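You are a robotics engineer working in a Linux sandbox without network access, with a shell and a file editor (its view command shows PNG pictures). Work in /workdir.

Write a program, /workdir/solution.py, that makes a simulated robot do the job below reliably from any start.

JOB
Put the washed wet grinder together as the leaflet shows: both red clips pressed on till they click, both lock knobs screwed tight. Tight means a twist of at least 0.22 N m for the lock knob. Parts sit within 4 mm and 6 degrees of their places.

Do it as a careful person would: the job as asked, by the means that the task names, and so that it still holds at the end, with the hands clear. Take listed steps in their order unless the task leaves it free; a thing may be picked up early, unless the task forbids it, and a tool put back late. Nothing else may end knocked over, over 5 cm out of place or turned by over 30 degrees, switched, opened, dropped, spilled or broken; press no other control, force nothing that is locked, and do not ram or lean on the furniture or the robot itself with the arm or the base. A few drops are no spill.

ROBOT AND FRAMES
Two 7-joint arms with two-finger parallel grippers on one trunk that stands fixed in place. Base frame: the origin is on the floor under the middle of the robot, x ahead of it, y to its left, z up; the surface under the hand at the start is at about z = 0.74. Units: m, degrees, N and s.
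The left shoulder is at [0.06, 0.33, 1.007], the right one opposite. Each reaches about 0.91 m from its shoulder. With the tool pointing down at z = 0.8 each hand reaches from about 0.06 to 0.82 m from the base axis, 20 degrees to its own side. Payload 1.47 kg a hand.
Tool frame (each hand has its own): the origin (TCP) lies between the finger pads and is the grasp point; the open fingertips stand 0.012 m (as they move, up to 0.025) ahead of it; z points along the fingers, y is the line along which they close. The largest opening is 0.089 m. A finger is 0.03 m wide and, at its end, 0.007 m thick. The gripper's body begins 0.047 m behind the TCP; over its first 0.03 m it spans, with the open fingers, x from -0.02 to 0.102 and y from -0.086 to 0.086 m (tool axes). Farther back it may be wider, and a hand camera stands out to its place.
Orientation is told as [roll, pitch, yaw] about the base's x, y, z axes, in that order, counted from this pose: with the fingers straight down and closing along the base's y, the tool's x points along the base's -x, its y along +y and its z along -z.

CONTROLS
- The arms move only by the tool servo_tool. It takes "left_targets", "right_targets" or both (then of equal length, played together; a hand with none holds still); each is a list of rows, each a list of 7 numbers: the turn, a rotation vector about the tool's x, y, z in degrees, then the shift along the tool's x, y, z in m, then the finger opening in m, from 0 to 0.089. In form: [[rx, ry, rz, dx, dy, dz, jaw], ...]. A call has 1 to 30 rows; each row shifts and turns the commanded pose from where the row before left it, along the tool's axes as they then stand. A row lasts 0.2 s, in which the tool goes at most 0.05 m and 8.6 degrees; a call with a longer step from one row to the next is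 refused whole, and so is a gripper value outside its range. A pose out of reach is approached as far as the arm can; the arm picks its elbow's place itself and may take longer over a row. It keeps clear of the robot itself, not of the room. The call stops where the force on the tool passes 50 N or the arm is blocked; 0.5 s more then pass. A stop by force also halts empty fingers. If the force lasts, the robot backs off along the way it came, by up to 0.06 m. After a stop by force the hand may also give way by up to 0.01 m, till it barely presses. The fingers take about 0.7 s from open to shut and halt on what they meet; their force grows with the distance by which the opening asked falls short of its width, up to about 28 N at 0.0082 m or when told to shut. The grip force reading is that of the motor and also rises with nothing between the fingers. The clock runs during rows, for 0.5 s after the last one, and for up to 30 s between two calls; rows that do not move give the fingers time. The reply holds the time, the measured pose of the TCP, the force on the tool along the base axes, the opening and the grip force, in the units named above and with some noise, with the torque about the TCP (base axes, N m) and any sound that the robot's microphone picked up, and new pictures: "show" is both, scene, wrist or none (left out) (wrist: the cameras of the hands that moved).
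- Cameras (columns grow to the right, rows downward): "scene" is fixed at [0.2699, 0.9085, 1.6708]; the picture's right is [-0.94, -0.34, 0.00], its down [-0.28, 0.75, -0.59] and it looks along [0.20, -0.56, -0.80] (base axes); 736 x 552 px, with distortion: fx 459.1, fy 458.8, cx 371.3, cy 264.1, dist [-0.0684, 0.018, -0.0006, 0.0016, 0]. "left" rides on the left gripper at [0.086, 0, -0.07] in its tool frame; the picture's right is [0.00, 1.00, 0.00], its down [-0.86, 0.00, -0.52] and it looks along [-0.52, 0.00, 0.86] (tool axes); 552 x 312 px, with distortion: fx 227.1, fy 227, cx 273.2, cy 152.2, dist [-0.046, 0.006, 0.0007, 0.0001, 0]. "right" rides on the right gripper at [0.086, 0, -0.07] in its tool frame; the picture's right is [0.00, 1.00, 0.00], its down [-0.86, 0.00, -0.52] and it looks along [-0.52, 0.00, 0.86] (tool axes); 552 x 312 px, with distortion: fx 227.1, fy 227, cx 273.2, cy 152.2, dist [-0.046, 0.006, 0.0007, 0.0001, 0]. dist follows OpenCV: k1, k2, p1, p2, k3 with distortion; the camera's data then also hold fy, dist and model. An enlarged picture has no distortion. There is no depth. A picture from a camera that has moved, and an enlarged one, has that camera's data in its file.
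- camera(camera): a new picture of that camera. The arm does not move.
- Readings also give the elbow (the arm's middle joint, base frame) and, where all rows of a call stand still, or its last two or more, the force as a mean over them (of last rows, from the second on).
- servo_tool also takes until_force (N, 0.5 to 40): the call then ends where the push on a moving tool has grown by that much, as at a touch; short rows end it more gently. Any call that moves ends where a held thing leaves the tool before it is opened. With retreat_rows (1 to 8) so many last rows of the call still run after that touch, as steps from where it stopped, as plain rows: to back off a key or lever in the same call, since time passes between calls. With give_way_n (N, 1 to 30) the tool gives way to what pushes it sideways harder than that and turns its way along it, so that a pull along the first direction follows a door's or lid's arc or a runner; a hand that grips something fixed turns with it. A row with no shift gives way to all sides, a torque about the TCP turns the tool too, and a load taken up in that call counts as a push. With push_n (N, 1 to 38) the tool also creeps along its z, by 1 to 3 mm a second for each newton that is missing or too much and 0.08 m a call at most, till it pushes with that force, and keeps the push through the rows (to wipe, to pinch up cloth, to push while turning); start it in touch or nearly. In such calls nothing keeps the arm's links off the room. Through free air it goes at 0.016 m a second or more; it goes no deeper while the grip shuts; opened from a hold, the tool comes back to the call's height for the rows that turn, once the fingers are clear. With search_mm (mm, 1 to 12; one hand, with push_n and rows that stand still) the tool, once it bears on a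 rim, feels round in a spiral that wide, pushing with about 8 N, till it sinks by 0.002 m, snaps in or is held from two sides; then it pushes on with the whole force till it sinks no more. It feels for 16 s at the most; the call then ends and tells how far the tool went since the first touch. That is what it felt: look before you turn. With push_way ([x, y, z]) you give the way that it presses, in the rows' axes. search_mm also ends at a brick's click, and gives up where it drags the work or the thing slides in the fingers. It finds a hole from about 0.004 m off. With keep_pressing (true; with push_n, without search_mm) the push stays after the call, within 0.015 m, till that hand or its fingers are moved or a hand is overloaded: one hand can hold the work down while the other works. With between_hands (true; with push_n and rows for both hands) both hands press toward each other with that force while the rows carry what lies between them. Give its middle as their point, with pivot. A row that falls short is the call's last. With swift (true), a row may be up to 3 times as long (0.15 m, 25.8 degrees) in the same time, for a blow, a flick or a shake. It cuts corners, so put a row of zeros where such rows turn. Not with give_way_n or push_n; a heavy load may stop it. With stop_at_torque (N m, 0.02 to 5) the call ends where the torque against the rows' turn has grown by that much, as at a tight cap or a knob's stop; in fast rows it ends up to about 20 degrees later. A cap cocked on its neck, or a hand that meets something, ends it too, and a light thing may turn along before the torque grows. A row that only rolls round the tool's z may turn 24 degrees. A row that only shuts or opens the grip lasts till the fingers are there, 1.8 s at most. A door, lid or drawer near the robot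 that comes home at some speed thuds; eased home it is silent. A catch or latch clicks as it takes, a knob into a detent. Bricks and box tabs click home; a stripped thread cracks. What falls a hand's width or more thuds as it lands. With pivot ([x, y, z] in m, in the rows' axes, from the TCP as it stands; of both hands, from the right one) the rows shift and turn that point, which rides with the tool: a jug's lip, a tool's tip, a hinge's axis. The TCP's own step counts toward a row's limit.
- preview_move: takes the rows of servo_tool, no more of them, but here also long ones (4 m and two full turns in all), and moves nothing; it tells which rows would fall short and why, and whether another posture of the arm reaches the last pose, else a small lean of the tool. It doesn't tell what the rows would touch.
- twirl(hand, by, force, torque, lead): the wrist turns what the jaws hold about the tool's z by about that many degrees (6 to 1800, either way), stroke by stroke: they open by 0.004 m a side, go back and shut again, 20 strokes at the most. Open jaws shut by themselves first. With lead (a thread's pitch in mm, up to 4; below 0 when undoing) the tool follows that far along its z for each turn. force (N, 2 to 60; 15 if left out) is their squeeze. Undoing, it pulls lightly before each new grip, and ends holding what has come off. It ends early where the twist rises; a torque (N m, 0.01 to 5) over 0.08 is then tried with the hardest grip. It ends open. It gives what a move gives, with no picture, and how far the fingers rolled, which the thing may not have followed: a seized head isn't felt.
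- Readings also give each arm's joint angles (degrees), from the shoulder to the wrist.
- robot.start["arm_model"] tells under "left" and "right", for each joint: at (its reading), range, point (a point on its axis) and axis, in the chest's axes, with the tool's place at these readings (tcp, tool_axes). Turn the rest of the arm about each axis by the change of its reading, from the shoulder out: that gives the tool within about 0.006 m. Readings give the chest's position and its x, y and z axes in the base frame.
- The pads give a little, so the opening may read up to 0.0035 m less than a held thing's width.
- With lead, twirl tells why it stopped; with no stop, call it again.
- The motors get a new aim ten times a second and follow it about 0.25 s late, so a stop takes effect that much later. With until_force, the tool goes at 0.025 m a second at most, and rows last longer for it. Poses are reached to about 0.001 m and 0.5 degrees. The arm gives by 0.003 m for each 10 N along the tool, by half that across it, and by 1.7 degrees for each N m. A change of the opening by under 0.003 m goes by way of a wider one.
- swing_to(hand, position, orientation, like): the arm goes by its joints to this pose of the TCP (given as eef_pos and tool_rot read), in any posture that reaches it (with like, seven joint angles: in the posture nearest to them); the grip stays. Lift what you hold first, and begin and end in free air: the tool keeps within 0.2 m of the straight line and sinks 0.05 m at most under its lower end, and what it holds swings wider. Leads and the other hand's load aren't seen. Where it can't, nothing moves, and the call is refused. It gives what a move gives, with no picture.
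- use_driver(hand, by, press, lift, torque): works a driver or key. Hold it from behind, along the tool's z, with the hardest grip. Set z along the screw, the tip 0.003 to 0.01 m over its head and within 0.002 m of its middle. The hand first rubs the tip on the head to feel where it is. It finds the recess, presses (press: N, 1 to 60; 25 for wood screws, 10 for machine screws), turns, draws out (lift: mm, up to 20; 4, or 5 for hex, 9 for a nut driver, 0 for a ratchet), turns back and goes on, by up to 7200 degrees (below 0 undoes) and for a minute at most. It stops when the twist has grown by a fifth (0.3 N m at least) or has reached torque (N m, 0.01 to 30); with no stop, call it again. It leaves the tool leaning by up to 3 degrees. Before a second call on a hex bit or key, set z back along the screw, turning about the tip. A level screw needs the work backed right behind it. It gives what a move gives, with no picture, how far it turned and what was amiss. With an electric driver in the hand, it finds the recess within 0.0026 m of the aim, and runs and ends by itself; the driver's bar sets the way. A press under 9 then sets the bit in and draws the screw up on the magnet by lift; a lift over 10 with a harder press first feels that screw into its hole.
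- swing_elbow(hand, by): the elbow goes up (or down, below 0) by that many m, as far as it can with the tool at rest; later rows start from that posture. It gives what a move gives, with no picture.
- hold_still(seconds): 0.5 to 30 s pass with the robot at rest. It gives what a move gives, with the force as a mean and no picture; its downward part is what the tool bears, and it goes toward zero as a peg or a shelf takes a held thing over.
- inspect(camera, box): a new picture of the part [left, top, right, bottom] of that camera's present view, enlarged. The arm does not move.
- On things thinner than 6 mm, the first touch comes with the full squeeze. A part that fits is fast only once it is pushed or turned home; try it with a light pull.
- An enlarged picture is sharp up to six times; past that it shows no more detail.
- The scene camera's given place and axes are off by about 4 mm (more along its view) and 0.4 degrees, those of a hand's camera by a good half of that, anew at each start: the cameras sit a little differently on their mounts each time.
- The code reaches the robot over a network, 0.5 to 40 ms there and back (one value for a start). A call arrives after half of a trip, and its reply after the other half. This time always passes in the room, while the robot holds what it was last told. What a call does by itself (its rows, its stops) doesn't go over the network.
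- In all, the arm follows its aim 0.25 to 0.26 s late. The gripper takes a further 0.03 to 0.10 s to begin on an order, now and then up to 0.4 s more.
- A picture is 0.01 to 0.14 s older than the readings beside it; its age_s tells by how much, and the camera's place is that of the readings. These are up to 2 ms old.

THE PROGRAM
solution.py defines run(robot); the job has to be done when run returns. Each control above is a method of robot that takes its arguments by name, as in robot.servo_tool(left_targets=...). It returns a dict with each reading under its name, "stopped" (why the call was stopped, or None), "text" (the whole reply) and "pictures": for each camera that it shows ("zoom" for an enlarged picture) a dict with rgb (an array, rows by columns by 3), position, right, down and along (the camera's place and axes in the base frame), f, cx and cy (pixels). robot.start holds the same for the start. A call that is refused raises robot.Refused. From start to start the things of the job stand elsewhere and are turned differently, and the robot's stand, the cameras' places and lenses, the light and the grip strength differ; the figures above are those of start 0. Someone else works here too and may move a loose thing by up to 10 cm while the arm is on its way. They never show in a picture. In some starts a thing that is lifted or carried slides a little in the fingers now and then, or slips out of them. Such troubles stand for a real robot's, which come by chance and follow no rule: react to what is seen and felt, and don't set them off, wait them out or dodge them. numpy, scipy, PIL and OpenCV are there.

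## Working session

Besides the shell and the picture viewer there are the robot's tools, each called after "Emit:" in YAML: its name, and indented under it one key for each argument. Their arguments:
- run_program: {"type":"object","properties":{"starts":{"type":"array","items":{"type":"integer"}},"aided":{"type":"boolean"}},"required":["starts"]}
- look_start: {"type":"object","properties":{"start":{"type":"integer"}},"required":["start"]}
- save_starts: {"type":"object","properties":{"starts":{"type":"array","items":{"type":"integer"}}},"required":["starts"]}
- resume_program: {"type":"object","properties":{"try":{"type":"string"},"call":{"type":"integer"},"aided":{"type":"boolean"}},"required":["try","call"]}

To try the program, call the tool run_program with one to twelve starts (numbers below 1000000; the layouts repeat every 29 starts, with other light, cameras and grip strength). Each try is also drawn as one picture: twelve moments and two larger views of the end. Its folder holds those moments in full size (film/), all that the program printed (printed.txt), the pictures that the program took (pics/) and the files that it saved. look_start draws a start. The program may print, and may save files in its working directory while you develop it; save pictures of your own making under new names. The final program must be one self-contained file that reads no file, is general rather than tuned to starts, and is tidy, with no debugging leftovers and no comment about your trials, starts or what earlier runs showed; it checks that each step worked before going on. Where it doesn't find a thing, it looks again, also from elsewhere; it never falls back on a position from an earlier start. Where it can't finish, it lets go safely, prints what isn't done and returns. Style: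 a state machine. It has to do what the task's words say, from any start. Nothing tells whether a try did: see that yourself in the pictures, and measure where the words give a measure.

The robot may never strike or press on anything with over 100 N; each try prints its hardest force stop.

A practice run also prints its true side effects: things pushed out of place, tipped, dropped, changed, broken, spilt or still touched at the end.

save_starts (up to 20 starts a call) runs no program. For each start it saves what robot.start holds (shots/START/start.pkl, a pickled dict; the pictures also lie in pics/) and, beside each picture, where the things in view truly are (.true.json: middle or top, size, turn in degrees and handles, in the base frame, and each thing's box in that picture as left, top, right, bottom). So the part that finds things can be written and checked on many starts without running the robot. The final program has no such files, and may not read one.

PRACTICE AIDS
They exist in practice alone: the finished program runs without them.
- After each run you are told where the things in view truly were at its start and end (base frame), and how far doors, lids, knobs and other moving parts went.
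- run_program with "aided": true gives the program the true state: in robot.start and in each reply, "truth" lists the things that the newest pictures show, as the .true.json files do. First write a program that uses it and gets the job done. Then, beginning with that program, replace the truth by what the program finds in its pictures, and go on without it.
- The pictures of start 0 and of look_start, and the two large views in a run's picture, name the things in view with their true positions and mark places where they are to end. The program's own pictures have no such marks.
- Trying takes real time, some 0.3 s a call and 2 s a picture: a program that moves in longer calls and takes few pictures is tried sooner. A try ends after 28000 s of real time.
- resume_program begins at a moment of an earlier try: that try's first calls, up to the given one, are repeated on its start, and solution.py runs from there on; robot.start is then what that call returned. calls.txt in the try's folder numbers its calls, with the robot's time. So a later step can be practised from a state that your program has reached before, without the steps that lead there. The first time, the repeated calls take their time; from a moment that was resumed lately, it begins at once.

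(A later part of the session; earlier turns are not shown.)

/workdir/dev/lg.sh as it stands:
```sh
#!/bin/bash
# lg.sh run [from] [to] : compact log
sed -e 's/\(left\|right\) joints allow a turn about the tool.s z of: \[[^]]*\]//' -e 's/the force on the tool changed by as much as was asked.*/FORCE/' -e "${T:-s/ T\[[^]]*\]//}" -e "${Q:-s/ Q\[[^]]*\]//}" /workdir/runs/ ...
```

```bash
cd /workdir; cat src/h_job.py src/z_main.py; cat dev/hook.py dev/build.py
```

```text
# ---------------------------------------------------------------- the job

LOOKOUTS = ((0.32, 0.2), (0.32, 0.6), (0.64, 0.6), (0.64, 0.15), (0.64, -0.15), (0.32, -0.22))
CLOSER_LOOKOUTS = tuple(itertools.product((0.28, 0.5, 0.72), (-0.32, -0.05, 0.2, 0.45, 0.72)))
PROBES = np.array([(0, 0, 0), (-1, 0, 0), (1, 0, 0), (0, 1, 0), (0, -1, 0), (-2, 0, 0)]) * MM
PATIENCE = 30
SEATED = 2 * MM
TIGHT = 0.31
LEAD = 1.25


class Job:
    """The state machine: each state is a method that returns the next one.

    `move` is the move in hand; it ends in `seat`, at `spot` on that seat's support, or else on the worktop."""

    def __init__(self, robot):
        self.rig = Rig(robot)
        self.bench = Bench(self.rig)
        self.eyes = Eyes(self.bench)
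        self.planner = Planner(self.bench)
        self.move = self.seat = self.spot = self.suspect = None
        self.views = []
        self.effort = self.searches = self.tries = 0

    @property
    def open_seats(self):
        return [seat for seat in SEATS if all(thing.seat is not seat for thing in self.bench.things)]

    def run(self):
        state = self.survey
        while state:
            state = self.attempt(state)

    def attempt(self, state):
        try:
            return state()
        except (Setback, ValueError, IndexError, cv2.error) as setback:
            print(f"{state.__name__}: {setback}")
            self.effort += 2
            return self.recover if self.effort <= PATIENCE else self.give_up

    # finding the parts

    def survey(self):
        self.eyes.find_leaflet()
        for place in LOOKOUTS:
            hand = self.eyes.look_out(np.r_[place, TABLE], 0.45, (180, 90, 270))
            if hand:
                view = hand.picture()
                self.eyes.refine_leaflet(view)
                self.eyes.scan(hand, view)
        return self.search if self.bench.missing() else self.calibrate

    def search(self):
        """Look again, first at the place where something went amiss, then from other places, till nothing is missing."""
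        spins = np.roll([180, 90, 270, 30], self.searches)
        self.searches += 1
        places = list(CLOSER_LOOKOUTS)
        doubtful = [thing.middle[:2] for thing in self.bench.loose() if thing.score <= CLEAR]
        if self.suspect is None and doubtful:
            self.suspect = doubtful[0]
        if self.suspect is not None:
            places = [self.suspect] + sorted(places, key=lambda place: np.linalg.norm(self.suspect - place))
        self.suspect = None
        for count, place in enumerate(places):
            hand = self.eyes.look_out(np.r_[place, TABLE], 0.38, spins)
            if hand:
                view = hand.picture()
                if not count:
                    self.eyes.recheck(hand, view)
                self.eyes.scan(hand, view)
                if not self.bench.missing():
                    break
        return self.choose

    def calibrate(self):
        for hand in self.rig.hands:
            if not hand.calibrated:
                self.eyes.calibrate(hand)
        if not any(hand.calibrated for hand in self.rig.hands):
            self.bench.things.remove(self.bench.one(BASE))
            raise Setback("the base couldn't be measured")
        self.eyes.refit()
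        self.bench.note_places()
        return self.choose

    def examine(self):
        """See which way up a part lies that may have fallen over."""
        thing = next(thing for thing in self.bench.loose(self.open_seats[0].kind) if thing.upset)
        if self.eyes.tell_rest(thing, self.eyes.view_round(thing)):
            return self.choose
        self.forget(thing)
        return self.search

    def choose(self):
        """Plan the next move: a fallen part is stood up, an upright one goes to its seat."""
        self.move = self.seat = None
        self.effort += 1
        if not self.open_seats:
            return self.finish
        if self.effort > PATIENCE:
            return self.give_up
        kind = self.open_seats[0].kind
        loose = self.bench.loose(kind)
        if not loose or not self.bench.all(BASE):
            raise Setback(f"the {(BASE if loose else kind).name} wasn't found")
        if not any(hand.calibrated for hand in self.rig.hands):
            return self.calibrate
        if any(thing.upset for thing in loose):
            return self.examine
        fallen = [thing for thing in loose if lean(thing.frame) > FALLEN]
        self.move = self.planner.righting(fallen[0]) if fallen else self.way_to_seat(loose)
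        if self.move is None:
            self.suspect = (fallen or loose)[0].middle[:2]
            raise Setback(f"no way was found to grip the {kind.name}")
        self.move.thing.frame, self.tries = self.move.origin, 0
        return self.approach

    def way_to_seat(self, loose):
        """The move that takes one of the parts to a seat or, where that is hard, to a spot from which it is easier."""
        seats = [seat for seat in self.open_seats if seat.kind is loose[0].kind]
        support = self.bench.one(seats[0].support).frame
        fitters = {hand: cost for hand, cost in zip(self.rig.hands, (0.0, 1.5)) if hand.calibrated}
        targets = [frame for seat in seats for frame in alike(seat.kind, support @ seat.frame)]
        move = direct = cheapest(self.planner.fitting(fitters, thing, seats[0], targets) for thing in loose)
        if direct is None or direct.cost > DEAR:
            move = cheapest([direct] + [self.planner.staging(fitters, thing, seats[0], targets) for thing in loose])
        if move and move is direct:
            self.spot = inverse(support) @ move.target
            self.seat = min(seats, key=lambda seat: distance(seat.frame, self.spot))
        return move

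    # taking a part

    def approach(self):
        """Come over the part in two stages, measuring it at each."""
        move, hand, thing = self.move, self.move.hand, self.move.thing
        clear = move.grip.depth + 0.012
        self.bench.make_way(hand)
        hand.set_jaw(min(hand.jaw, move.opening))
        if not self.bench.travel(hand, hand.above(thing.frame @ move.grip.frame, clear + 0.06)):
            raise Setback(f"there is no way to the {thing.kind.name}")
        hand.set_jaw(move.opening)
        for nearer in (False, True):
            if nearer:
                hand.go([raised(thing.frame @ move.grip.frame, clear)], 0.005, until_force=7)
                hand.wait()
            if not self.eyes.relocate(hand, thing):
                self.forget(thing)
                return self.search
            if distance(thing.frame, move.origin) > 0.006 or angle_between(thing.frame, move.origin) > 8:
                return self.choose
        return self.take

    def take(self):
        move, hand, thing = self.move, self.move.hand, self.move.thing
        goal = thing.frame @ move.grip.frame
        self.eyes.all_upright = False
        hand.go([raised(goal, hand.tool[2, 3] - goal[2, 3] - 0.003), goal], 0.004, until_force=7)
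        hand.set_jaw(0)
        if not self.holds():
            raise Setback(f"the fingers missed the {thing.kind.name}")
        self.eyes.measure_grip(hand, thing)
        hand.load, move.origin = thing, thing.frame
        return self.lift

    def lift(self):
        hand, thing = self.move.hand, self.move.thing
        if thing.kind is DRUM:
            hand.go([self.holding(tipped(thing.frame, angle)) for angle in np.linspace(0, HANGING, 18)[1:]], 0.008, 2.5)
        hand.go([raised(hand.command, 0.025)], 0.008)
        return self.carry

    def holds(self):
        """Whether the fingers stand as far apart as the part is wide; a fallen one may turn between them."""
        width = self.move.grip.width
        least = width / 3 if lean(self.move.origin) > FALLEN else width - 0.0045
        return least < self.move.hand.width < width + 0.003

    def holding(self, frame):
        """The tool's pose at which the held part is at that pose."""
        return frame @ inverse(self.move.thing.in_hand)

    @property
    def landing(self):
        """The tool's pose at which the held part comes to rest."""
        target = self.move.target
        return self.holding(tipped(on_foot(target), HANGING) if self.move.thing.kind is DRUM else target)

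    @property
    def entry(self):
        return self.seat.entry if self.seat else 0.0

    @property
    def shortfall(self):
        """How far the held part is above the place that it can be pushed to."""
        return self.move.hand.tool[2, 3] - self.landing[2, 3] - (self.seat.thread if self.seat else 0.0)

    # putting it in place

    def carry(self):
        """Take the part over its place, stopping where the camera can still see the seat under it."""
        hand = self.move.hand
        if not any(self.bench.travel(hand, hand.above(self.landing, self.entry + HOVER + more)) for more in (0.045, 0.0)):
            raise Setback(f"there is no way to carry the {hand.load.kind.name}")
        self.check_hold()
        if self.seat:
            self.views = self.eyes.view_support(hand, self.bench.one(self.seat.support), self.move.target)
        hand.go([hand.above(self.landing, self.entry + HOVER)], 0.005, until_force=7)
        return self.align

    def check_hold(self):
        if not self.holds():
            raise Setback(f"the {self.move.thing.kind.name} is no longer in the fingers")
        self.eyes.measure_slide(self.move.hand)

    def align(self):
        """Measure the part and its support with the same camera, so that the camera's errors cancel."""
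        move, hand = self.move, self.move.hand
        self.check_hold()
        if self.seat:
            support = self.bench.one(self.seat.support)
            self.views = self.views + self.eyes.view_support(hand, support, move.target)
            move.target = self.eyes.measure_support(hand, support, self.views) @ self.spot
        self.views = []
        return self.insert

    def insert(self):
        """Lower the part till it touches; each further try aims a little to another side."""
        hand, self.rig.sounds = self.move.hand, []
        goal = shift(*apply(turn("z", heading(self.landing)), PROBES[self.tries])) @ self.landing
        for rise in (0.014, 0.009, 0.004):
            hand.go([raised(goal, self.entry + rise)], 0.005, until_force=7)
        if not hand.feel([raised(goal, -0.008)], 0.002, 4 if hand.load.kind is DRUM else 6) and not self.clicked():
            raise Setback(f"the {hand.load.kind.name} met nothing at its place")
        hand.wait()
        return self.settle

    def settle(self):
        """Go on by the kind of part, and by how far down it has got."""
        kind = self.move.thing.kind
        if kind is DRUM:
            return self.roll_down
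        if not self.seat:
            return self.release
        if kind is CLIP:
            return self.click
        if self.shortfall > SEATED:
            return self.ease
        return self.screw if kind is KNOB else self.release

    def ease(self):
        """The part has stopped short: see whether it slid in the fingers, else let it find its way in under a push."""
        hand = self.move.hand
        for options in ({}, {"give_way_n": 2}, {"search_mm": 4}):
            if options:
                hand.press_down(8, 10, **options)
            self.eyes.measure_slide(hand)
            if self.shortfall <= SEATED:
                return self.settle
        return self.retry

    def retry(self):
        """Lift the part off, to measure and try again."""
        hand = self.move.hand
        if self.tries + 1 == len(PROBES):
            raise Setback(f"the {hand.load.kind.name} doesn't go on")
        self.tries += 1
        hand.go([raised(hand.tool, max(0.0, self.entry - self.shortfall) + 0.012)], 0.005, until_force=15)
        return self.carry

    def roll_down(self):
        hand, target = self.move.hand, self.move.target
        if self.shortfall > 0.005:
            raise Setback("the drum met something above its place")
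        last = 3.2 if on_foot(target) is not target else 0.0
        hand.go([self.holding(tipped(on_foot(target), angle)) for angle in np.linspace(HANGING, last, 18)], 0.006, 2)
        hand.go([self.holding(target)], 0.003, 1)
        return self.release

    def click(self):
        """Press the clip on till it is heard to take."""
        hand = self.move.hand
        if not self.clicked():
            hand.feel([raised(hand.tool, -0.008)], 0.001, 9)
        return self.release if self.clicked() else self.retry

    def clicked(self):
        return self.move.thing.kind is CLIP and any("snap" in sound or "click" in sound for sound in self.rig.sounds)

    def screw(self):
        """Turn the knob down its stud till it is tight on the lock arm."""
        hand = self.move.hand
        tight = any("rose to the torque" in hand.use("twirl", by=1800, force=15, torque=TIGHT, lead=LEAD)["text"]
                    for _ in range(6))
        if tight and self.shortfall + self.seat.thread < 0.005:
            hand.jaw = hand.width
            return self.release
        for _ in range(3):
            hand.use("twirl", by=-900, force=15, lead=-LEAD)
        hand.set_jaw(0)
        return self.retry

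    def release(self):
        move, hand, thing = self.move, self.move.hand, self.move.thing
        thing.frame = nearest_alike(thing.kind, hand.tool @ thing.in_hand, move.target)
        hand.set_jaw(move.grip.width + RELEASE)
        hand.load = None
        self.withdraw(hand, move.grip.depth + 0.01)
        return self.verify if self.seat else self.check_spot

    def withdraw(self, hand, clear):
        """Lift the hand off the part, and on to where the camera has it all in view."""
        start = hand.tool
        hand.go([raised(start, clear)], 0.005, until_force=10)
        hand.go([hand.above(start, clear + 0.03)], 0.02)

    def check_spot(self):
        """See how a part stands that has been put down on the worktop."""
        move, thing = self.move, self.move.thing
        thing.frame, thing.upset = move.target, lean(move.origin) > FALLEN
        if thing.upset or self.eyes.relocate(move.hand, thing):
            return self.choose
        self.forget(thing)
        return self.search

    def verify(self):
        """See that the part is in its seat. If it doesn't show there, it is looked for on the worktop."""
        move, hand, thing, kind = self.move, self.move.hand, self.move.thing, self.seat.kind
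        support = self.bench.one(self.seat.support)
        place = nearest_alike(kind, support.frame @ self.seat.frame, move.target if kind.period else support.frame)
        seen = self.eyes.measure_fitted(hand, thing)
        for spin in (180, 90, 270):
            if not sits(kind, seen, place) and self.eyes.look_from(hand, thing.middle, 0.2, spin):
                again = self.eyes.measure_fitted(hand, thing)
                seen = seen if again is None else again
        if seen is not None and not sits(kind, seen, place):
            thing.frame = seen
            raise Setback(f"the {kind.name} doesn't sit right")
        thing.frame = place @ turn("z", heading(inverse(place) @ seen)) if kind is CRADLE and seen is not None else place
        thing.support, thing.seat, thing.score = support, self.seat, CLEAR if seen is None else 1.0
        self.planner.failed, self.effort = [], 0
        return self.search if seen is None else self.choose

    # when something goes wrong

    def forget(self, thing):
        self.suspect = thing.middle[:2]
        self.bench.things.remove(thing)

    def recover(self):
        """Get clear, put back what is still held, and look again."""
        move = self.move
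        if move is None:
            return self.search
        hand, thing = move.hand, move.thing
        self.planner.failed.append((hand, move.origin @ move.grip.frame))
        hand.wait(3)
        if hand.load and self.holds():
            hand.follow([raised(hand.tool, 0.03)], 0.005, until_force=15)
            move.target, self.seat, self.tries = move.origin, None, 0
            return self.carry
        thing.upset = len(thing.kind.rests) > 1
        if hand.load:
            thing.frame, hand.load = hand.tool @ thing.in_hand, None
            self.forget(thing)
        self.move, self.suspect = None, thing.middle[:2]
        hand.set_jaw(max(hand.jaw, move.grip.width + RELEASE))
        self.withdraw(hand, move.grip.depth + 0.01)
        return self.search

    def give_up(self):
        for hand in self.rig.hands:
            with contextlib.suppress(Setback):
                if hand.load:
                    hand.follow([raised(hand.tool, TABLE - hand.tool[2, 3])], 0.004, until_force=6)
                    hand.set_jaw(hand.width + RELEASE + 0.004)
                    hand.load = None
                    self.withdraw(hand, 0.04)
        return self.finish

    def finish(self):
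        for hand in self.rig.hands:
            with contextlib.suppress(Setback):
                self.bench.travel(hand, hand.park)
        undone = [seat.kind.name for seat in self.open_seats]
        unseen = [thing.kind.name for thing in self.bench.things if thing.seat and thing.score <= CLEAR]
        print("Not done: " + ", ".join(undone) if undone else "The grinder is put together.")
        if unseen:
            print("Felt to go home but not seen there: " + ", ".join(unseen))
        return None


def sits(kind, frame, place):
    """Whether a part seen at `frame` is in its place; the cradle is free to turn on its bush.

    A clip has clicked and a knob has come tight by now, so it is enough that they show."""
    if frame is None or kind in (CLIP, KNOB):
        return frame is not None
    off = inverse(place) @ nearest_alike(kind, frame, place)
    slant = math.degrees(math.asin(abs(off[2, 0]))) if kind is STONE else lean(off)
    return (np.linalg.norm(apply(off, kind.middle) - kind.middle) < 0.003 and slant < 4.5
            and abs(heading(off)) < (20 if kind is CRADLE else 5.5))


def run(robot):
    Job(robot).run()


# ======================================================= DEV HOOK
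import pickle, time, base64, zlib, traceback
KINDS={k.name:k for k in (BASE,LEAFLET,COUPLER,DRUM,BUSH,CRADLE,STONE,CLIP,WIPER,LID,ARM,KNOB,PEDESTAL)}
LOG=open('log.txt','w');N=[0];VIEWS=[];TRUTH=[];STATES={}
def log(*a): print(*a,file=LOG,flush=True)
def f3(v,k=1000): return '['+' '.join(f'{x*k:.1f}' for x in v)+']'
def fp(F): return f3(F[:3,3]-[0,0,TABLE])+' h%.1f l%.1f'%(heading(F),lean(F))
def fd(F): return f3(F[:3,3])+f3(np.degrees(rotation_vector(F)),1)
def truth_frame(t):
    off={'grinder base':(0.045,0),'green wiper':(0.005,0.012),'lock arm':(0.0875,0),'leaflet':(0,0.0965)}.get(t['name'],(0,0))
    return shift(*t['centre'][:2],t['foot_top_z'][0])@turn('z',t['yaw'])@shift(-off[0],-off[1])
_call=Rig.call
def call(self,control,**a):
    N[0]+=1
    r=_call(self,control,**a)
    if r.get('truth'): TRUTH[:]=r['truth']+[t for t in TRUTH if not any(u['name']==t['name'] and np.linalg.norm(np.subtract(u['centre'],t['centre']))<(0.02 if KINDS.get(t['name'],BASE).count>1 else 9) for u in r['truth'])]
    side=a.get('hand') or ('left' if 'left_targets' in a else 'right' if 'right_targets' in a else None)
    if side:
        h=self.left if side=='left' else self.right
        opt={k:v for k,v in a.items() if not k.endswith('targets') and k!='hand'}
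        n=len(a.get(side+'_targets',[]))
        snd=[l for l in r['text'].split('\n') if not l.startswith(('left_','right_','clock','chest')) and 'joints allow a turn' not in l]
        log(f"  {N[0]} t{r.get('clock',0):.0f} {control[:5]} {side[0]} n{n} {opt or ''} p{f3(h.tool[:3,3]-[0,0,TABLE])} F{f3(h.force,1)} T{f3(h.reading('wrist_torque'),100)} w{h.width*1000:.1f} g{h.reading('gripper_force'):.0f} Q{f3(h.reading('joint angles'),1)} {' | '.join(snd)[:400]}")
    return r
Rig.call=call
_as_view=Hand.as_view
def as_view(self,pic):
    v=_as_view(self,pic)
    if N[0]:
        VIEWS.append(dict(n=N[0],side=self.side,pic={**{k:pic[k] for k in pic if k!='rgb'},'rgb':cv2.imencode('.png',pic['rgb'])[1]},mount=self.mount.copy(),width=self.width,truth=list(TRUTH)))
    return v
Hand.as_view=as_view
def snapshot(job,state):
    b=job.bench;mv=job.move;ix=lambda t:b.things.index(t) if t in b.things else None;sx=lambda s:None if s is None else SEATS.index(s)
    return dict(n=N[0],state=state.__name__,things=[(t.kind.name,dict(frame=t.frame,score=t.score,in_hand=t.in_hand,upset=t.upset,seat=sx(t.seat)),ix(t.support)) for t in b.things],places=b.places,
        hands=[dict(mount=h.mount.copy(),command=h.command,bias=h.bias,jaw=h.jaw,calibrated=h.calibrated,load=ix(h.load)) for h in job.rig.hands],
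        seat=sx(job.seat),upright=job.eyes.all_upright,
        job={k:v for k,v in job.__dict__.items() if k not in('rig','bench','eyes','planner','move','seat','views')},sounds=list(job.rig.sounds),failed=[(h.side,f) for h,f in job.planner.failed],
        move=mv and dict(cost=mv.cost,hand=mv.hand.side,thing=ix(mv.thing),kind=mv.thing.kind.name,frame=mv.thing.frame,grip=mv.grip.__dict__,opening=mv.opening,target=mv.target,origin=mv.origin),
        reply={k:v for k,v in job.rig.reply.items() if k not in('pictures','truth','arm_model')})
def restore(job,S):
    b=job.bench;b.things=[]
    for name,d,_ in S['things']:
        t=Thing(KINDS[name],None);t.__dict__.update(d);b.things.append(t)
        if t.seat is not None: t.seat=SEATS[t.seat]
    for t,(_,_,i) in zip(b.things,S['things']): t.support=None if i is None else b.things[i]
    b.places=S['places'];H={'left':job.rig.left,'right':job.rig.right}
    for h,d in zip(job.rig.hands,S['hands']):
        h.mount[:]=d['mount'];h.bias=d['bias'];h.command=d['command'];h.jaw=d['jaw'];h.calibrated=d['calibrated'];h.load=None if d['load'] is None else b.things[d['load']]
    job.rig.sounds=S['sounds'];job.planner.failed=[(H[s],f) for s,f in S['failed']]
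    m=S['move']
    if 'upright' in S:
        job.__dict__.update(S['job']);job.seat=None if S['seat'] is None else SEATS[S['seat']];job.eyes.all_upright=S['upright']
    else:
        for t in b.things:
            if t.support: t.seat=min((s for s in SEATS if s.kind is t.kind),key=lambda s:distance(t.support.frame@s.frame,t.frame))
        if m: m={**m,'grip':dict(frame=m['grip'],width=m['handle']['width'],depth=KINDS[m['kind']].high[2]-m['handle']['lowest'],cost=0)}
    if m:
        job.move=Move(m['cost'],H[m['hand']],Thing(KINDS[m['kind']],m['frame']) if m['thing'] is None else b.things[m['thing']],Grip(**m['grip']),m['opening'],m['target']);job.move.origin=m['origin']
    job.rig.reply={**job.rig.reply,**S['reply']};N[0]=S['n']
    return getattr(job,S['state'])
def wrap_log(cls,name,after):
    if not hasattr(cls,name): return
    f=getattr(cls,name)
    def g(self,*a,**k):
        t0=time.process_time();r=f(self,*a,**k)
        try: log(f' {name} {time.process_time()-t0:.1f}s',after(self,r,*a))
        except Exception as e: log(' logfail',name,e)
        return r
    setattr(cls,name,g)
def vs_truth(thing):
    T=[t for t in TRUTH if t['name']==thing.kind.name]
    if not T: return ''
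    t=min(T,key=lambda t:np.linalg.norm(t['centre']-thing.middle))
    return f"true {fp(truth_frame(t))} tilt{t['tilt']}"
RATE=[];LASTIN={}
_quality=Match.quality
def quality(self,*a):
    q=_quality(self,*a);RATE.append(q);return q
Match.quality=quality
def R2(n=12):
    r=np.round(RATE[-n:],2);RATE.clear();return r
def things_log(b):
    return ''.join(f"\n    {t.kind.name} {t.score:.2f} {fp(t.frame)} {vs_truth(t)}" for t in b.things if t.kind is not PEDESTAL and not t.support)+f" missing {[k.name for k in b.missing()]}"
wrap_log(Eyes,'calibrate',lambda e,r,h:f"{h.calibrated} {R2()} mount {fd(h.mount)} base {fp(e.bench.one(BASE).frame)} {vs_truth(e.bench.one(BASE))}")
wrap_log(Eyes,'refit',lambda e,r:things_log(e.bench))
wrap_log(Eyes,'scan',lambda e,r,h,v:(R2(),[k.name for k in e.bench.missing()])[1])
wrap_log(Eyes,'refine_leaflet',lambda e,r,v:(R2(),[f'{fp(t.frame)} {vs_truth(t)}' for t in e.bench.all(LEAFLET)])[1])
wrap_log(Eyes,'tell_rest',lambda e,r,t,v:(R2(),f'{t.kind.name} views {len(v)} {t.score:.2f} {fp(t.frame)} z{f3(t.frame[:3,2],1)} up{f3(t.frame[2,:3],1)} {vs_truth(t)}')[1])
wrap_log(Eyes,'sight_closely',lambda e,r,h,k,f,s,*a:(R2(),r and f"{k.name} {r.score:.2f} q{r.quality:.2f} m{r.misfit:.1f} s{r.share:.2f} {fp(r.frame)} {vs_truth(Thing(k,r.frame))}")[1])
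def _grip(e,r,h,t):
    LASTIN[0]=t.in_hand;return f"{fp(t.frame)} {vs_truth(t)}"
wrap_log(Eyes,'measure_grip',_grip)
def _slide(e,r,h):
    t=h.load;old=h.tool@LASTIN.get(0,t.in_hand);new=h.tool@t.in_hand;LASTIN[0]=t.in_hand
    return f"{R2(7)} slide {fd(inverse(old)@new)} at {fp(new)} {vs_truth(Thing(t.kind,new))}"
wrap_log(Eyes,'measure_slide',_slide)
wrap_log(Eyes,'measure_support',lambda e,r,h,s,v:f"{R2(4)} {fp(r)} {vs_truth(s)}")
wrap_log(Eyes,'measure_fitted',lambda e,r,h,t:f"{R2(1)} {r is not None and fp(r)} {vs_truth(t)}")
def aided_survey(job):
    b=job.bench
    b.things+=[Thing(KINDS[n],np.array(F)) for n,F in LAYOUTS[min(LAYOUTS,key=lambda k:layout_gap(job,k))]]
    return job.calibrate
def layout_gap(job,k):
    return sum(min([np.linalg.norm(np.array(F)[:2,3]-truth_frame(t)[:2,3]) for n,F in LAYOUTS[k] if n==t['name']]+[1]) for t in job.rig.robot.start['truth'] if t['name'] in KINDS)
def run(robot):
    if RESUME:
        start,S=pickle.loads(zlib.decompress(base64.b64decode(RESUME)))
        class Proxy:
            def __getattr__(s,k): return start if k=='start' else getattr(robot,k)
        job=Job(Proxy());state=restore(job,S)
    else:
        start={**robot.start,'pictures':{s:{**robot.start['pictures'][s],'rgb':np.zeros(robot.start['pictures'][s]['rgb'].shape,np.uint8)} for s in('left','right','scene')}}
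        job=Job(robot);state=job.survey
    STATES['start']=start;t00=time.time()
    def logged(state):
        def inner():
            try: return state()
            except Setback as e: log('!! SETBACK',e);raise
            except Exception: log('!! ERROR',traceback.format_exc());raise
        inner.__name__=state.__name__;return inner
    try:
        while state:
            name=state.__name__;STATES.setdefault('list',[]).append(snapshot(job,state))
            if STOP and STOP(job,name): break
            t0=time.process_time();log(f'== {name} #{len(STATES["list"])-1} n{N[0]} real {time.time()-t00:.0f} cpu {t0:.0f}')
            state=aided_survey(job) if name=='survey' and LAYOUTS else job.attempt(logged(state))
            mv=job.move
            if name=='choose' and mv: log(f" PLAN {time.process_time()-t0:.0f}s {mv.thing.kind.name} {mv.hand.side} cost {mv.cost:.1f} pitch {180-lean(mv.origin@mv.grip.frame):.0f} {'RELAY' if job.seat is None else ''} from {fp(mv.thing.frame)} to {fp(mv.target)}")
            if name in('insert','ease','click','screw') and mv and mv.hand.load: log(f" shortfall {job.shortfall*1000:.1f}")
            if name=='release': log(f" left at {fp(mv.thing.frame)} off {fd(inverse(mv.target)@mv.thing.frame)}")
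            if name=='search': log(things_log(job.bench))
    except Exception:
        log(traceback.format_exc());print(traceback.format_exc()[-600:])
    print('open seats',len(job.open_seats),'calls',N[0],'real',round(time.time()-t00),'cpu',round(time.process_time()))
    pickle.dump((STATES,VIEWS),open('z.pkl','wb'))
"""build.py [--aided] [--resume RUN IDX] [--stop EXPR] [--extra FILE]"""
import sys,glob,pickle,base64,zlib,os
a=sys.argv[1:]
src=''.join(open(f).read() for f in sorted(glob.glob('/workdir/src/[a-y]_*.py')))
if '--final' in a:
    open('/workdir/solution.py','w').write(src+open('/workdir/src/z_main.py').read());sys.exit()
lay={}
if '--aided' in a:
    if not os.path.exists('/workdir/dev/layouts.pkl'):
        exec(open('/workdir/dev/off.py').read())
        pickle.dump({n:[(t.kind.name,t.frame.round(4).tolist()) for t in load(n)[1]] for n in range(15)},open('/workdir/dev/layouts.pkl','wb'))
    lay=pickle.load(open('/workdir/dev/layouts.pkl','rb'))
res=''
if '--resume' in a:
    run,idx=a[a.index('--resume')+1:][:2]
    ST,V=pickle.load(open(glob.glob(f'/workdir/runs/{run}/z.pkl')[0],'rb'));S=ST['list'][int(idx)]
    res=base64.b64encode(zlib.compress(pickle.dumps((ST['start'],S)))).decode();print('resume at call',S['n'],S['state'])
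stop='lambda job,name:'+a[a.index('--stop')+1] if '--stop' in a else 'None'
extra=open(a[a.index('--extra')+1]).read() if '--extra' in a else ''
open('/workdir/solution.py','w').write(src+open('/workdir/dev/hook.py').read()+f'\nLAYOUTS={lay!r}\nRESUME={res!r}\nSTOP={stop}\n'+extra)
```

```bash
cd /workdir; grep -n -E "SETBACK|ERROR" runs/024_start11/log.txt | head; grep -n -E "SETBACK|ERROR" runs/024_start12/log.txt | head; for s in 1 9 10 11 12; do echo == $s; grep -n "measure_fitted" runs/024_start$s/log.txt | grep -n "" | sed -n 5,14p | cut -c1-200; done
```

```text
384:!! SETBACK the roller stone doesn't sit right
389:!! SETBACK the arm fell short
446:!! SETBACK there is no way to the roller stone
505:!! SETBACK there is no way to the roller stone
565:!! SETBACK there is no way to the roller stone
570:!! SETBACK the arm fell short
621:!! ERROR Traceback (most recent call last):
672:!! ERROR Traceback (most recent call last):
723:!! ERROR Traceback (most recent call last):
774:!! ERROR Traceback (most recent call last):
403:!! SETBACK the roller stone doesn't sit right
781:!! SETBACK the roller stone wasn't found
1108:!! ERROR Traceback (most recent call last):
1349:!! SETBACK the roller stone wasn't found
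1448:!! SETBACK the roller stone wasn't found
1656:!! SETBACK the roller stone wasn't found
1751:!! SETBACK the roller stone wasn't found
1903:!! SETBACK no way was found to grip the roller stone
== 1
5:408: measure_fitted 0.2s [0.66] [451.0 279.8 112.0] h90.2 l0.4 true [451.0 279.0 114.0] h-90.0 l0.0 tilt0
6:456: measure_fitted 0.2s [0.65] [450.6 181.1 113.7] h90.2 l0.8 true [451.0 182.0 114.0] h-90.0 l0.0 tilt0
7:505: measure_fitted 0.2s [0.63] [450.3 310.7 172.5] h-89.4 l4.1 true [450.0 309.0 173.0] h90.0 l0.0 tilt0
8:605: measure_fitted 0.2s [0.88] [450.7 151.8 173.5] h-89.9 l0.4 true [451.0 152.0 173.0] h90.0 l0.0 tilt0
9:650: measure_fitted 0.2s [0.68] [510.7 230.4 124.9] h-90.2 l1.4 true [510.0 231.0 125.0] h-90.0 l0.0 tilt2
10:654: measure_fitted 0.3s [0.68] [511.0 230.2 124.1] h-89.3 l0.8 true [510.0 231.0 125.0] h-90.0 l0.0 tilt2
11:658: measure_fitted 0.2s [0.73] [510.2 230.3 125.6] h-89.6 l2.1 true [510.0 231.0 125.0] h-90.0 l0.0 tilt2
12:710: measure_fitted 0.2s [0.72] [392.0 231.6 127.7] h90.8 l0.6 true [391.0 230.0 128.0] h90.0 l0.0 tilt0
13:754: measure_fitted 0.2s [0.82] [450.5 231.0 190.0] h-0.3 l0.7 true [450.0 230.0 190.0] h-77.0 l0.0 tilt0
14:801: measure_fitted 0.2s [0.78] [449.6 230.4 221.1] h-90.2 l0.7 true [450.0 229.5 221.0] h-90.0 l0.0 tilt0
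== 9
5:533: measure_fitted 0.1s [0.64] [451.4 278.2 112.8] h90.3 l0.6 true [451.0 279.0 104.0] h90.0 l0.0 tilt120
6:578: measure_fitted 0.2s [0.62] [450.8 181.8 114.1] h90.0 l0.6 true [451.0 183.0 114.0] h90.0 l0.0 tilt0
7:626: measure_fitted 0.2s [0.84] [452.6 308.5 173.3] h89.8 l0.5 true [452.0 309.0 173.0] h90.0 l0.0 tilt0
8:715: measure_fitted 0.2s [0.47] [449.8 147.5 170.2] h-93.5 l0.8 true [450.0 151.0 173.0] h-91.0 l0.0 tilt0
9:759: measure_fitted 0.2s [0.75] [390.9 230.2 125.7] h89.0 l0.8 true [390.9 229.8 127.0] h89.0 l0.0 tilt1
10:803: measure_fitted 0.2s [0.71] [513.6 228.2 128.8] h-90.2 l2.5 true [510.0 230.0 128.0] h-90.0 l0.0 tilt0
11:847: measure_fitted 0.1s [0.81] [450.8 228.8 190.3] h0.4 l0.6 true [450.0 230.0 190.0] h-91.0 l0.0 tilt0
12:896: measure_fitted 0.2s [0.83] [451.0 229.1 221.1] h-90.3 l0.7 true [450.0 229.5 221.0] h-90.0 l0.0 tilt0
13:947: measure_fitted 0.2s [0.6] [482.6 57.9 236.1] h-0.3 l0.9 true [483.0 58.0 235.0] h-162.0 l0.0 tilt0
14:1044: measure_fitted 0.2s [0.62] [416.8 57.6 236.8] h29.9 l0.5 true [417.0 58.0 235.0] h-167.0 l0.0 tilt0
== 10
5:357: measure_fitted 0.1s [0.71] [451.3 278.4 112.7] h89.7 l0.5 true [452.0 279.0 114.0] h-90.0 l0.0 tilt0
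6:404: measure_fitted 0.2s [0.64] [449.7 182.0 113.8] h89.2 l0.6 true [450.0 183.0 114.0] h-91.0 l0.0 tilt0
7:452: measure_fitted 0.1s [0.89] [451.0 309.0 172.5] h88.7 l1.9 true [452.0 310.0 173.0] h89.0 l0.0 tilt0
8:507: measure_fitted 0.1s [0.71] [449.8 151.0 174.1] h-91.0 l2.2 true [451.0 152.0 173.0] h-91.0 l0.0 tilt0
9:554: measure_fitted 0.3s [0.7] [512.2 230.7 128.1] h-90.8 l1.1 true [510.0 232.0 125.0] h-90.0 l0.0 tilt2
10:598: measure_fitted 0.2s [0.75] [390.1 231.7 127.1] h89.9 l0.4 true [390.9 230.8 128.0] h89.0 l0.0 tilt0
11:642: measure_fitted 0.2s [0.8] [450.8 230.1 190.2] h-0.2 l0.4 true [451.0 230.0 190.0] h-98.0 l0.0 tilt0
12:725: measure_fitted 0.2s [0.85] [449.1 229.4 221.2] h-90.1 l0.7 true [450.0 228.5 221.0] h-90.0 l0.0 tilt0
13:780: measure_fitted 0.2s [0.64] [482.7 57.6 236.5] h0.0 l0.6 true [483.0 58.0 235.0] h121.0 l0.0 tilt0
14:877: measure_fitted 0.2s [0.64] [416.6 57.9 236.4] h-0.1 l0.6 true [417.0 58.0 235.0] h150.0 l0.0 tilt0
== 11
5:379: measure_fitted 0.1s [0.61] [501.9 180.0 113.3] h91.1 l0.9 true [502.0 181.0 114.0] h91.0 l0.0 tilt0
6:383: measure_fitted 0.2s [0.62] [502.2 179.8 114.6] h91.8 l1.1 true [502.0 181.0 114.0] h91.0 l0.0 tilt0
== 12
5:398: measure_fitted 0.2s [0.62] [503.3 128.5 113.8] h92.6 l0.9 true [504.0 129.0 114.0] h-87.0 l0.0 tilt0
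6:402: measure_fitted 0.2s [0.59] [503.1 128.1 115.1] h93.4 l1.4 true [504.0 129.0 114.0] h-87.0 l0.0 tilt0
7:779: measure_fitted 0.1s [0.67] [497.0 228.1 111.9] h93.3 l0.5 true [498.0 228.0 114.0] h93.0 l0.0 tilt0
```

```bash
cd /workdir; W=260 dev/lg.sh 024_start11 335 392; echo ======; W=260 dev/lg.sh 024_start12 350 410
```

```text
== take #47 n282 real 765 cpu 101
  283 t396 servo r n12 {'until_force': 7} p[522.5 -370.8 43.8] F[0.1 0.7 0.3] w74.0 g0 
  284 t398 servo r n1  p[522.4 -370.7 43.8] F[0.6 0.1 -0.2] w55.5 g28 
  285 t398 servo r n1  p[522.5 -370.7 43.8] F[-0.6 -0.5 -0.4] w55.5 g28 
 measure_grip 0.1s [521.8 -371.1 -0.0] h28.2 l0.0 true [522.0 -371.0 0.0] h28.0 l0.0 tilt0
== lift #48 n286 real 772 cpu 101
  287 t400 servo r n4  p[522.1 -372.0 67.9] F[0.3 0.0 -3.5] w55.5 g28 
== carry #49 n287 real 774 cpu 101
  288 t406 servo r n23  p[499.0 185.3 268.5] F[-0.1 0.0 -4.2] w55.5 g28 
  289 t407 servo r n1  p[499.2 185.2 268.7] F[-0.8 -0.2 -3.1] w55.5 g27 
 measure_slide 0.1s [0.54 0.55 0.55] slide [0.0 0.0 0.0][0.0 -0.0 -0.0] at [501.5 186.5 224.9] h90.0 l4.2 true [500.0 185.0 222.0] h90.0 l0.0 tilt4
  291 t408 servo r n1  p[499.0 184.9 268.6] F[0.1 0.2 -3.3] w55.5 g28 
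  294 t411 servo r n10 {'until_force': 7} p[498.8 183.4 222.6] F[0.7 0.0 -2.8] w55.5 g28 
== align #50 n294 real 796 cpu 103
  295 t411 servo r n1  p[498.8 183.2 223.0] F[-0.4 0.1 -3.2] w55.5 g28 
 measure_slide 0.2s [0.57 0.57 0.57] slide [0.0 0.0 0.0][-0.0 0.0 0.0] at [499.1 182.6 179.0] h89.9 l0.4 true [499.0 183.0 179.0] h90.0 l0.0 tilt0
  297 t412 servo r n1  p[498.9 183.2 222.8] F[0.0 -0.1 -3.4] w55.5 g28 
 measure_support 1.0s [0.75 0.84 0.77 0.78] [500.5 231.9 120.6] h90.0 l0.0 true [501.0 232.0 120.0] h-90.0 l0.0 tilt0
== insert #51 n299 real 807 cpu 104
  300 t414 servo r n2 {'until_force': 7} p[499.8 183.1 216.6] F[-0.7 -0.2 -2.6] w55.5 g28 
  301 t415 servo r n2 {'until_force': 7} p[500.5 183.7 212.6] F[0.7 0.1 -2.6] w55.5 g28 
  302 t416 servo r n2 {'until_force': 7} p[500.1 183.5 206.7] F[0.3 -0.5 -3.4] w55.5 g28 
  303 t418 servo r n29 {'until_force': 6} p[500.0 183.6 201.8] F[0.4 0.0 -1.7] w55.5 g28 stopped in row 6 (right hand): FORCE
  304 t419 servo r n1  p[500.0 183.6 201.8] F[0.8 -1.0 -1.7] w55.5 g27 
 shortfall 43.3
== settle #52 n304 real 818 cpu 104
== ease #53 n304 real 818 cpu 104
  305 t419 servo r n1  p[500.0 183.6 201.8] F[-0.6 -0.7 -1.7] w55.5 g28 
 measure_slide 0.2s [0.64 0.64 0.64] slide [0.0 0.0 0.0][0.0 0.0 -0.0] at [500.2 182.9 157.9] h89.9 l0.5 true [500.0 183.0 158.0] h90.0 l0.0 tilt0
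  307 t422 servo r n10 {'push_n': 8, 'push_way': [-0.0069812602979615525, -0.006981090169572635, 0.999951262004652], 'give_way_n': 2} p[500.1 183.8 201.5] F[0.0 -0.9 3.1] w55.5 g28 
  308 t423 servo r n1  p[500.1 183.8 201.5] F[0.6 -0.6 3.4] w55.5 g28 
 measure_slide 0.2s [0.64 0.64 0.64] slide [0.0 0.0 0.0][0.0 -0.0 -0.0] at [500.4 183.3 157.7] h89.9 l0.6 true [500.0 183.0 157.0] h90.0 l0.0 tilt0
  310 t430 servo r n10 {'push_n': 8, 'push_way': [-0.008726535498373935, -0.008726203218641756, 0.9999238475781956], 'search_mm': 4} p[502.1 181.8 158.3] F[-0.1 1.0 -2.8] w55.5 g28 the right tool went since the first touch: [0.0019, -0.0021, -0.043] | stopped 
  311 t431 servo r n1  p[502.1 181.9 158.3] F[0.9 0.4 -2.0] w55.5 g28 
 measure_slide 0.2s [0.56 0.57 0.57] slide [0.0 0.0 0.0][0.0 -0.0 -0.0] at [502.0 179.9 114.7] h90.7 l1.5 true [502.0 181.0 114.0] h91.0 l0.0 tilt1
 shortfall 0.1
== settle #54 n312 real 847 cpu 105
== release #55 n312 real 847 cpu 105
  313 t432 servo r n1  p[502.0 181.8 158.8] F[1.0 0.0 -0.4] w63.9 g0 
  314 t434 servo r n10 {'until_force': 10} p[502.1 181.8 204.5] F[-0.6 0.5 -0.2] w63.9 g0 
  315 t436 servo r n4  p[501.5 183.2 231.4] F[-0.2 -1.0 -0.3] w63.9 g0 
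 left at [502.0 179.9 114.7] h90.7 l1.5 off [-3.0 -1.5 0.1][0.1 1.4 0.7]
== verify #56 n315 real 852 cpu 105
  316 t436 servo r n1  p[501.6 183.2 231.9] F[-0.4 -0.4 -0.2] w63.9 g0 
 measure_fitted 0.1s [0.61] [501.9 180.0 113.3] h91.1 l0.9 true [502.0 181.0 114.0] h91.0 l0.0 tilt0
  318 t442 servo r n18  p[515.3 169.8 243.8] F[-0.5 -0.3 -0.6] w63.9 g0 
  319 t442 servo r n1  p[515.1 169.9 243.6] F[-0.3 -0.3 1.2] w63.9 g0 
  320 t443 servo r n1  p[515.1 169.9 243.6] F[0.0 -1.0 -0.1] w63.9 g0 
 measure_fitted 0.2s [0.62] [502.2 179.8 114.6] h91.8 l1.1 true [502.0 181.0 114.0] h91.0 l0.0 tilt0
!! SETBACK the roller stone doesn't sit right
== recover #57 n321 real 863 cpu 106
  322 t444 servo r n3  p[515.5 169.9 243.8] F[-0.5 -0.1 -0.1] w63.9 g0 
  323 t445 servo r n1  p[515.5 169.9 243.8] F[0.7 0.1 -0.4] w63.9 g0 
  324 t447 servo r n9 {'until_force': 10} p[514.9 168.3 272.8] F[0.1 -0.3 -0.8] w63.9 g0 right hand out of reach, approached as far as the arm can: row 7 (row 7: the arm is stretched; short by 0.006 m and 0.0 degrees)
!! SETBACK the arm fell short
== recover #58 n324 real 866 cpu 106
== search #59 n324 real 866 cpu 106
  325 t452 servo l n10  p[406.8 212.0 258.6] F[0.3 0.0 0.6] w27.9 g0 
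======
 sight_closely 0.2s roller stone 0.70 q0.70 m0.5 s1.00 [342.1 -353.4 -0.0] h6.3 l0.0 true [343.0 -353.0 0.0] h-173.0 l0.0 tilt0
  285 t408 servo r n12 {'until_force': 7} p[342.4 -352.8 90.4] F[-0.5 0.3 0.0] w73.9 g0 
  286 t408 servo r n1  p[342.5 -352.8 90.7] F[0.0 0.0 0.2] w73.9 g0 
 sight_closely 0.2s roller stone 0.70 q0.70 m1.1 s1.00 [342.2 -353.2 -0.0] h6.3 l0.0 true [343.0 -353.0 0.0] h-173.0 l0.0 tilt0
== take #47 n287 real 809 cpu 112
  288 t411 servo r n12 {'until_force': 7} p[342.1 -353.5 42.6] F[-0.7 0.6 1.2] w73.9 g0 
  289 t413 servo r n1  p[342.1 -353.5 43.3] F[-0.4 0.1 -1.1] w55.8 g28 
  290 t414 servo r n1  p[342.1 -353.5 43.3] F[-0.8 1.1 0.4] w55.8 g28 
 measure_grip 0.1s [342.0 -353.3 0.1] h6.0 l0.0 true [343.0 -353.0 0.0] h-174.0 l0.0 tilt0
== lift #48 n291 real 816 cpu 112
  292 t415 servo r n4  p[341.6 -352.5 68.4] F[-0.5 0.3 -3.2] w55.8 g28 
== carry #49 n292 real 818 cpu 112
  293 t420 servo r n22  p[500.3 131.0 268.1] F[-0.5 -0.1 -3.1] w55.8 g28 
  294 t421 servo r n1  p[500.4 131.0 268.2] F[0.4 1.0 -3.0] w55.8 g28 
 measure_slide 1.2s [ 0.34  0.34  0.09  0.12  0.15 -0.04 -0.04] slide [0.0 -0.0 0.0][-0.0 0.0 0.0] at [500.3 130.7 224.5] h90.9 l0.3 true [501.0 132.0 224.0] h-89.0 l0.0 tilt0
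  296 t423 servo r n1  p[500.4 130.8 267.8] F[-0.1 0.6 -2.0] w55.8 g28 
  299 t426 servo r n9 {'until_force': 7} p[501.3 131.2 222.0] F[0.3 -0.3 -3.4] w55.8 g28 
== align #50 n299 real 835 cpu 114
  300 t426 servo r n1  p[501.2 131.2 221.7] F[0.1 -0.3 -3.1] w55.8 g28 
 measure_slide 0.2s [0.55 0.56 0.56] slide [0.0 -0.0 0.0][0.0 0.0 0.0] at [501.3 131.4 178.8] h91.4 l0.4 true [502.0 132.0 179.0] h-88.0 l0.0 tilt0
  302 t427 servo r n1  p[501.4 131.5 222.3] F[-0.1 -0.1 -3.6] w55.8 g28 
 measure_support 1.0s [0.73 0.79 0.74 0.8 ] [500.6 180.2 121.2] h91.2 l0.1 true [501.0 181.0 120.0] h-89.0 l0.0 tilt0
== insert #51 n304 real 844 cpu 115
  305 t429 servo r n2 {'until_force': 7} p[502.0 130.7 216.4] F[-0.4 -0.4 -3.0] w55.8 g28 
  306 t430 servo r n1 {'until_force': 7} p[501.8 131.3 211.7] F[-0.1 -0.4 -2.5] w55.8 g28 
  307 t431 servo r n2 {'until_force': 7} p[501.6 131.3 206.4] F[0.0 -0.2 -3.1] w55.8 g28 
  308 t433 servo r n28 {'until_force': 6} p[501.8 131.6 201.8] F[-0.1 0.5 -2.2] w55.8 g28 stopped in row 6 (right hand): FORCE
  309 t434 servo r n1  p[501.9 131.7 201.9] F[-0.7 -0.1 -2.7] w55.8 g28 
 shortfall 43.3
== settle #52 n309 real 853 cpu 115
== ease #53 n309 real 853 cpu 115
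  310 t434 servo r n1  p[501.9 131.7 201.9] F[-0.6 0.0 -2.8] w55.8 g28 
 measure_slide 0.2s [0.56 0.6  0.6 ] slide [0.7 0.1 0.6][-0.0 -0.5 0.1] at [501.6 132.1 158.9] h91.1 l0.6 true [502.0 133.0 158.0] h-89.0 l0.0 tilt0
  312 t437 servo r n10 {'push_n': 8, 'push_way': [0.00523596383141958, 0.003490603566237813, 0.9999801999887294], 'give_way_n': 2} p[502.7 131.5 201.0] F[0.0 -1.0 4.9] w55.8 g28 
  313 t438 servo r n1  p[502.7 131.5 201.0] F[0.0 -1.0 4.7] w55.8 g28 
 measure_slide 0.1s [0.58 0.59 0.59] slide [-0.0 -0.0 0.0][-0.0 0.0 -0.0] at [502.3 132.5 158.3] h91.1 l1.0 true [503.0 133.0 157.0] h-89.0 l0.0 tilt1
  315 t445 servo r n10 {'push_n': 8, 'push_way': [-0.003490651415223732, -0.0017453177327606357, 0.9999923845803572], 'search_mm': 4} p[503.5 129.1 157.8] F[-0.5 0.3 -2.0] w55.8 g28 the right tool went since the first touch: [0.0006, -0.0026, -0.043] | stopped
  316 t446 servo r n1  p[503.6 129.2 157.8] F[0.1 0.2 -2.0] w55.8 g27 
 measure_slide 1.1s [0.41 0.41 0.17 0.27 0.19 0.12 0.14] slide [-0.7 0.0 -0.2][-0.0 1.2 0.1] at [503.0 127.8 115.0] h92.4 l2.2 true [504.0 130.0 114.0] h-87.0 l0.0 tilt1
 shortfall -0.2
== settle #54 n317 real 881 cpu 116
== release #55 n317 real 881 cpu 116
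  318 t448 servo r n1  p[503.7 129.1 158.4] F[1.1 0.4 -0.9] w64.3 g0 
  319 t450 servo r n10 {'until_force': 10} p[504.0 129.1 202.2] F[0.3 0.1 -0.4] w64.3 g0 
  320 t452 servo r n4  p[503.7 128.8 233.0] F[0.5 -0.6 0.7] w64.3 g0 
 left at [503.0 127.8 115.0] h92.4 l2.2 off [-3.4 -1.4 -0.2][0.4 2.1 1.2]
== verify #56 n320 real 888 cpu 116
  321 t452 servo r n1  p[503.8 128.6 232.9] F[0.3 -0.5 -0.8] w64.3 g0 
 measure_fitted 0.2s [0.62] [503.3 128.5 113.8] h92.6 l0.9 true [504.0 129.0 114.0] h-87.0 l0.0 tilt0
  323 t457 servo r n20  p[516.2 116.7 244.2] F[-0.2 -0.4 0.6] w64.3 g0 
  324 t458 servo r n1  p[516.5 116.7 244.4] F[-0.2 -2.0 0.2] w64.3 g0 
  325 t459 servo r n1  p[516.5 116.7 244.3] F[0.3 0.2 0.1] w64.3 g0 
 measure_fitted 0.2s [0.59] [503.1 128.1 115.1] h93.4 l1.4 true [504.0 129.0 114.0] h-87.0 l0.0 tilt0
!! SETBACK the roller stone doesn't sit right
== recover #57 n326 real 898 cpu 117
  327 t460 servo r n3  p[516.2 116.6 244.5] F[-0.1 -0.1 0.7] w64.3 g0 
  328 t461 servo r n1  p[516.2 116.6 244.5] F[0.5 0.7 0.4] w64.3 g0 
  329 t464 servo r n10 {'until_force': 10} p[516.2 117.7 289.5] F[-0.2 0.5 0.1] w64.3 g0 
  330 t465 servo r n4  p[516.3 117.0 319.3] F[0.8 -0.5 0.1] w64.3 g0 
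== search #58 n330 real 903 cpu 117
  331 t468 servo r n12  p[410.4 -324.5 383.6] F[-0.8 0.3 0.0] w64.3 g0 
```

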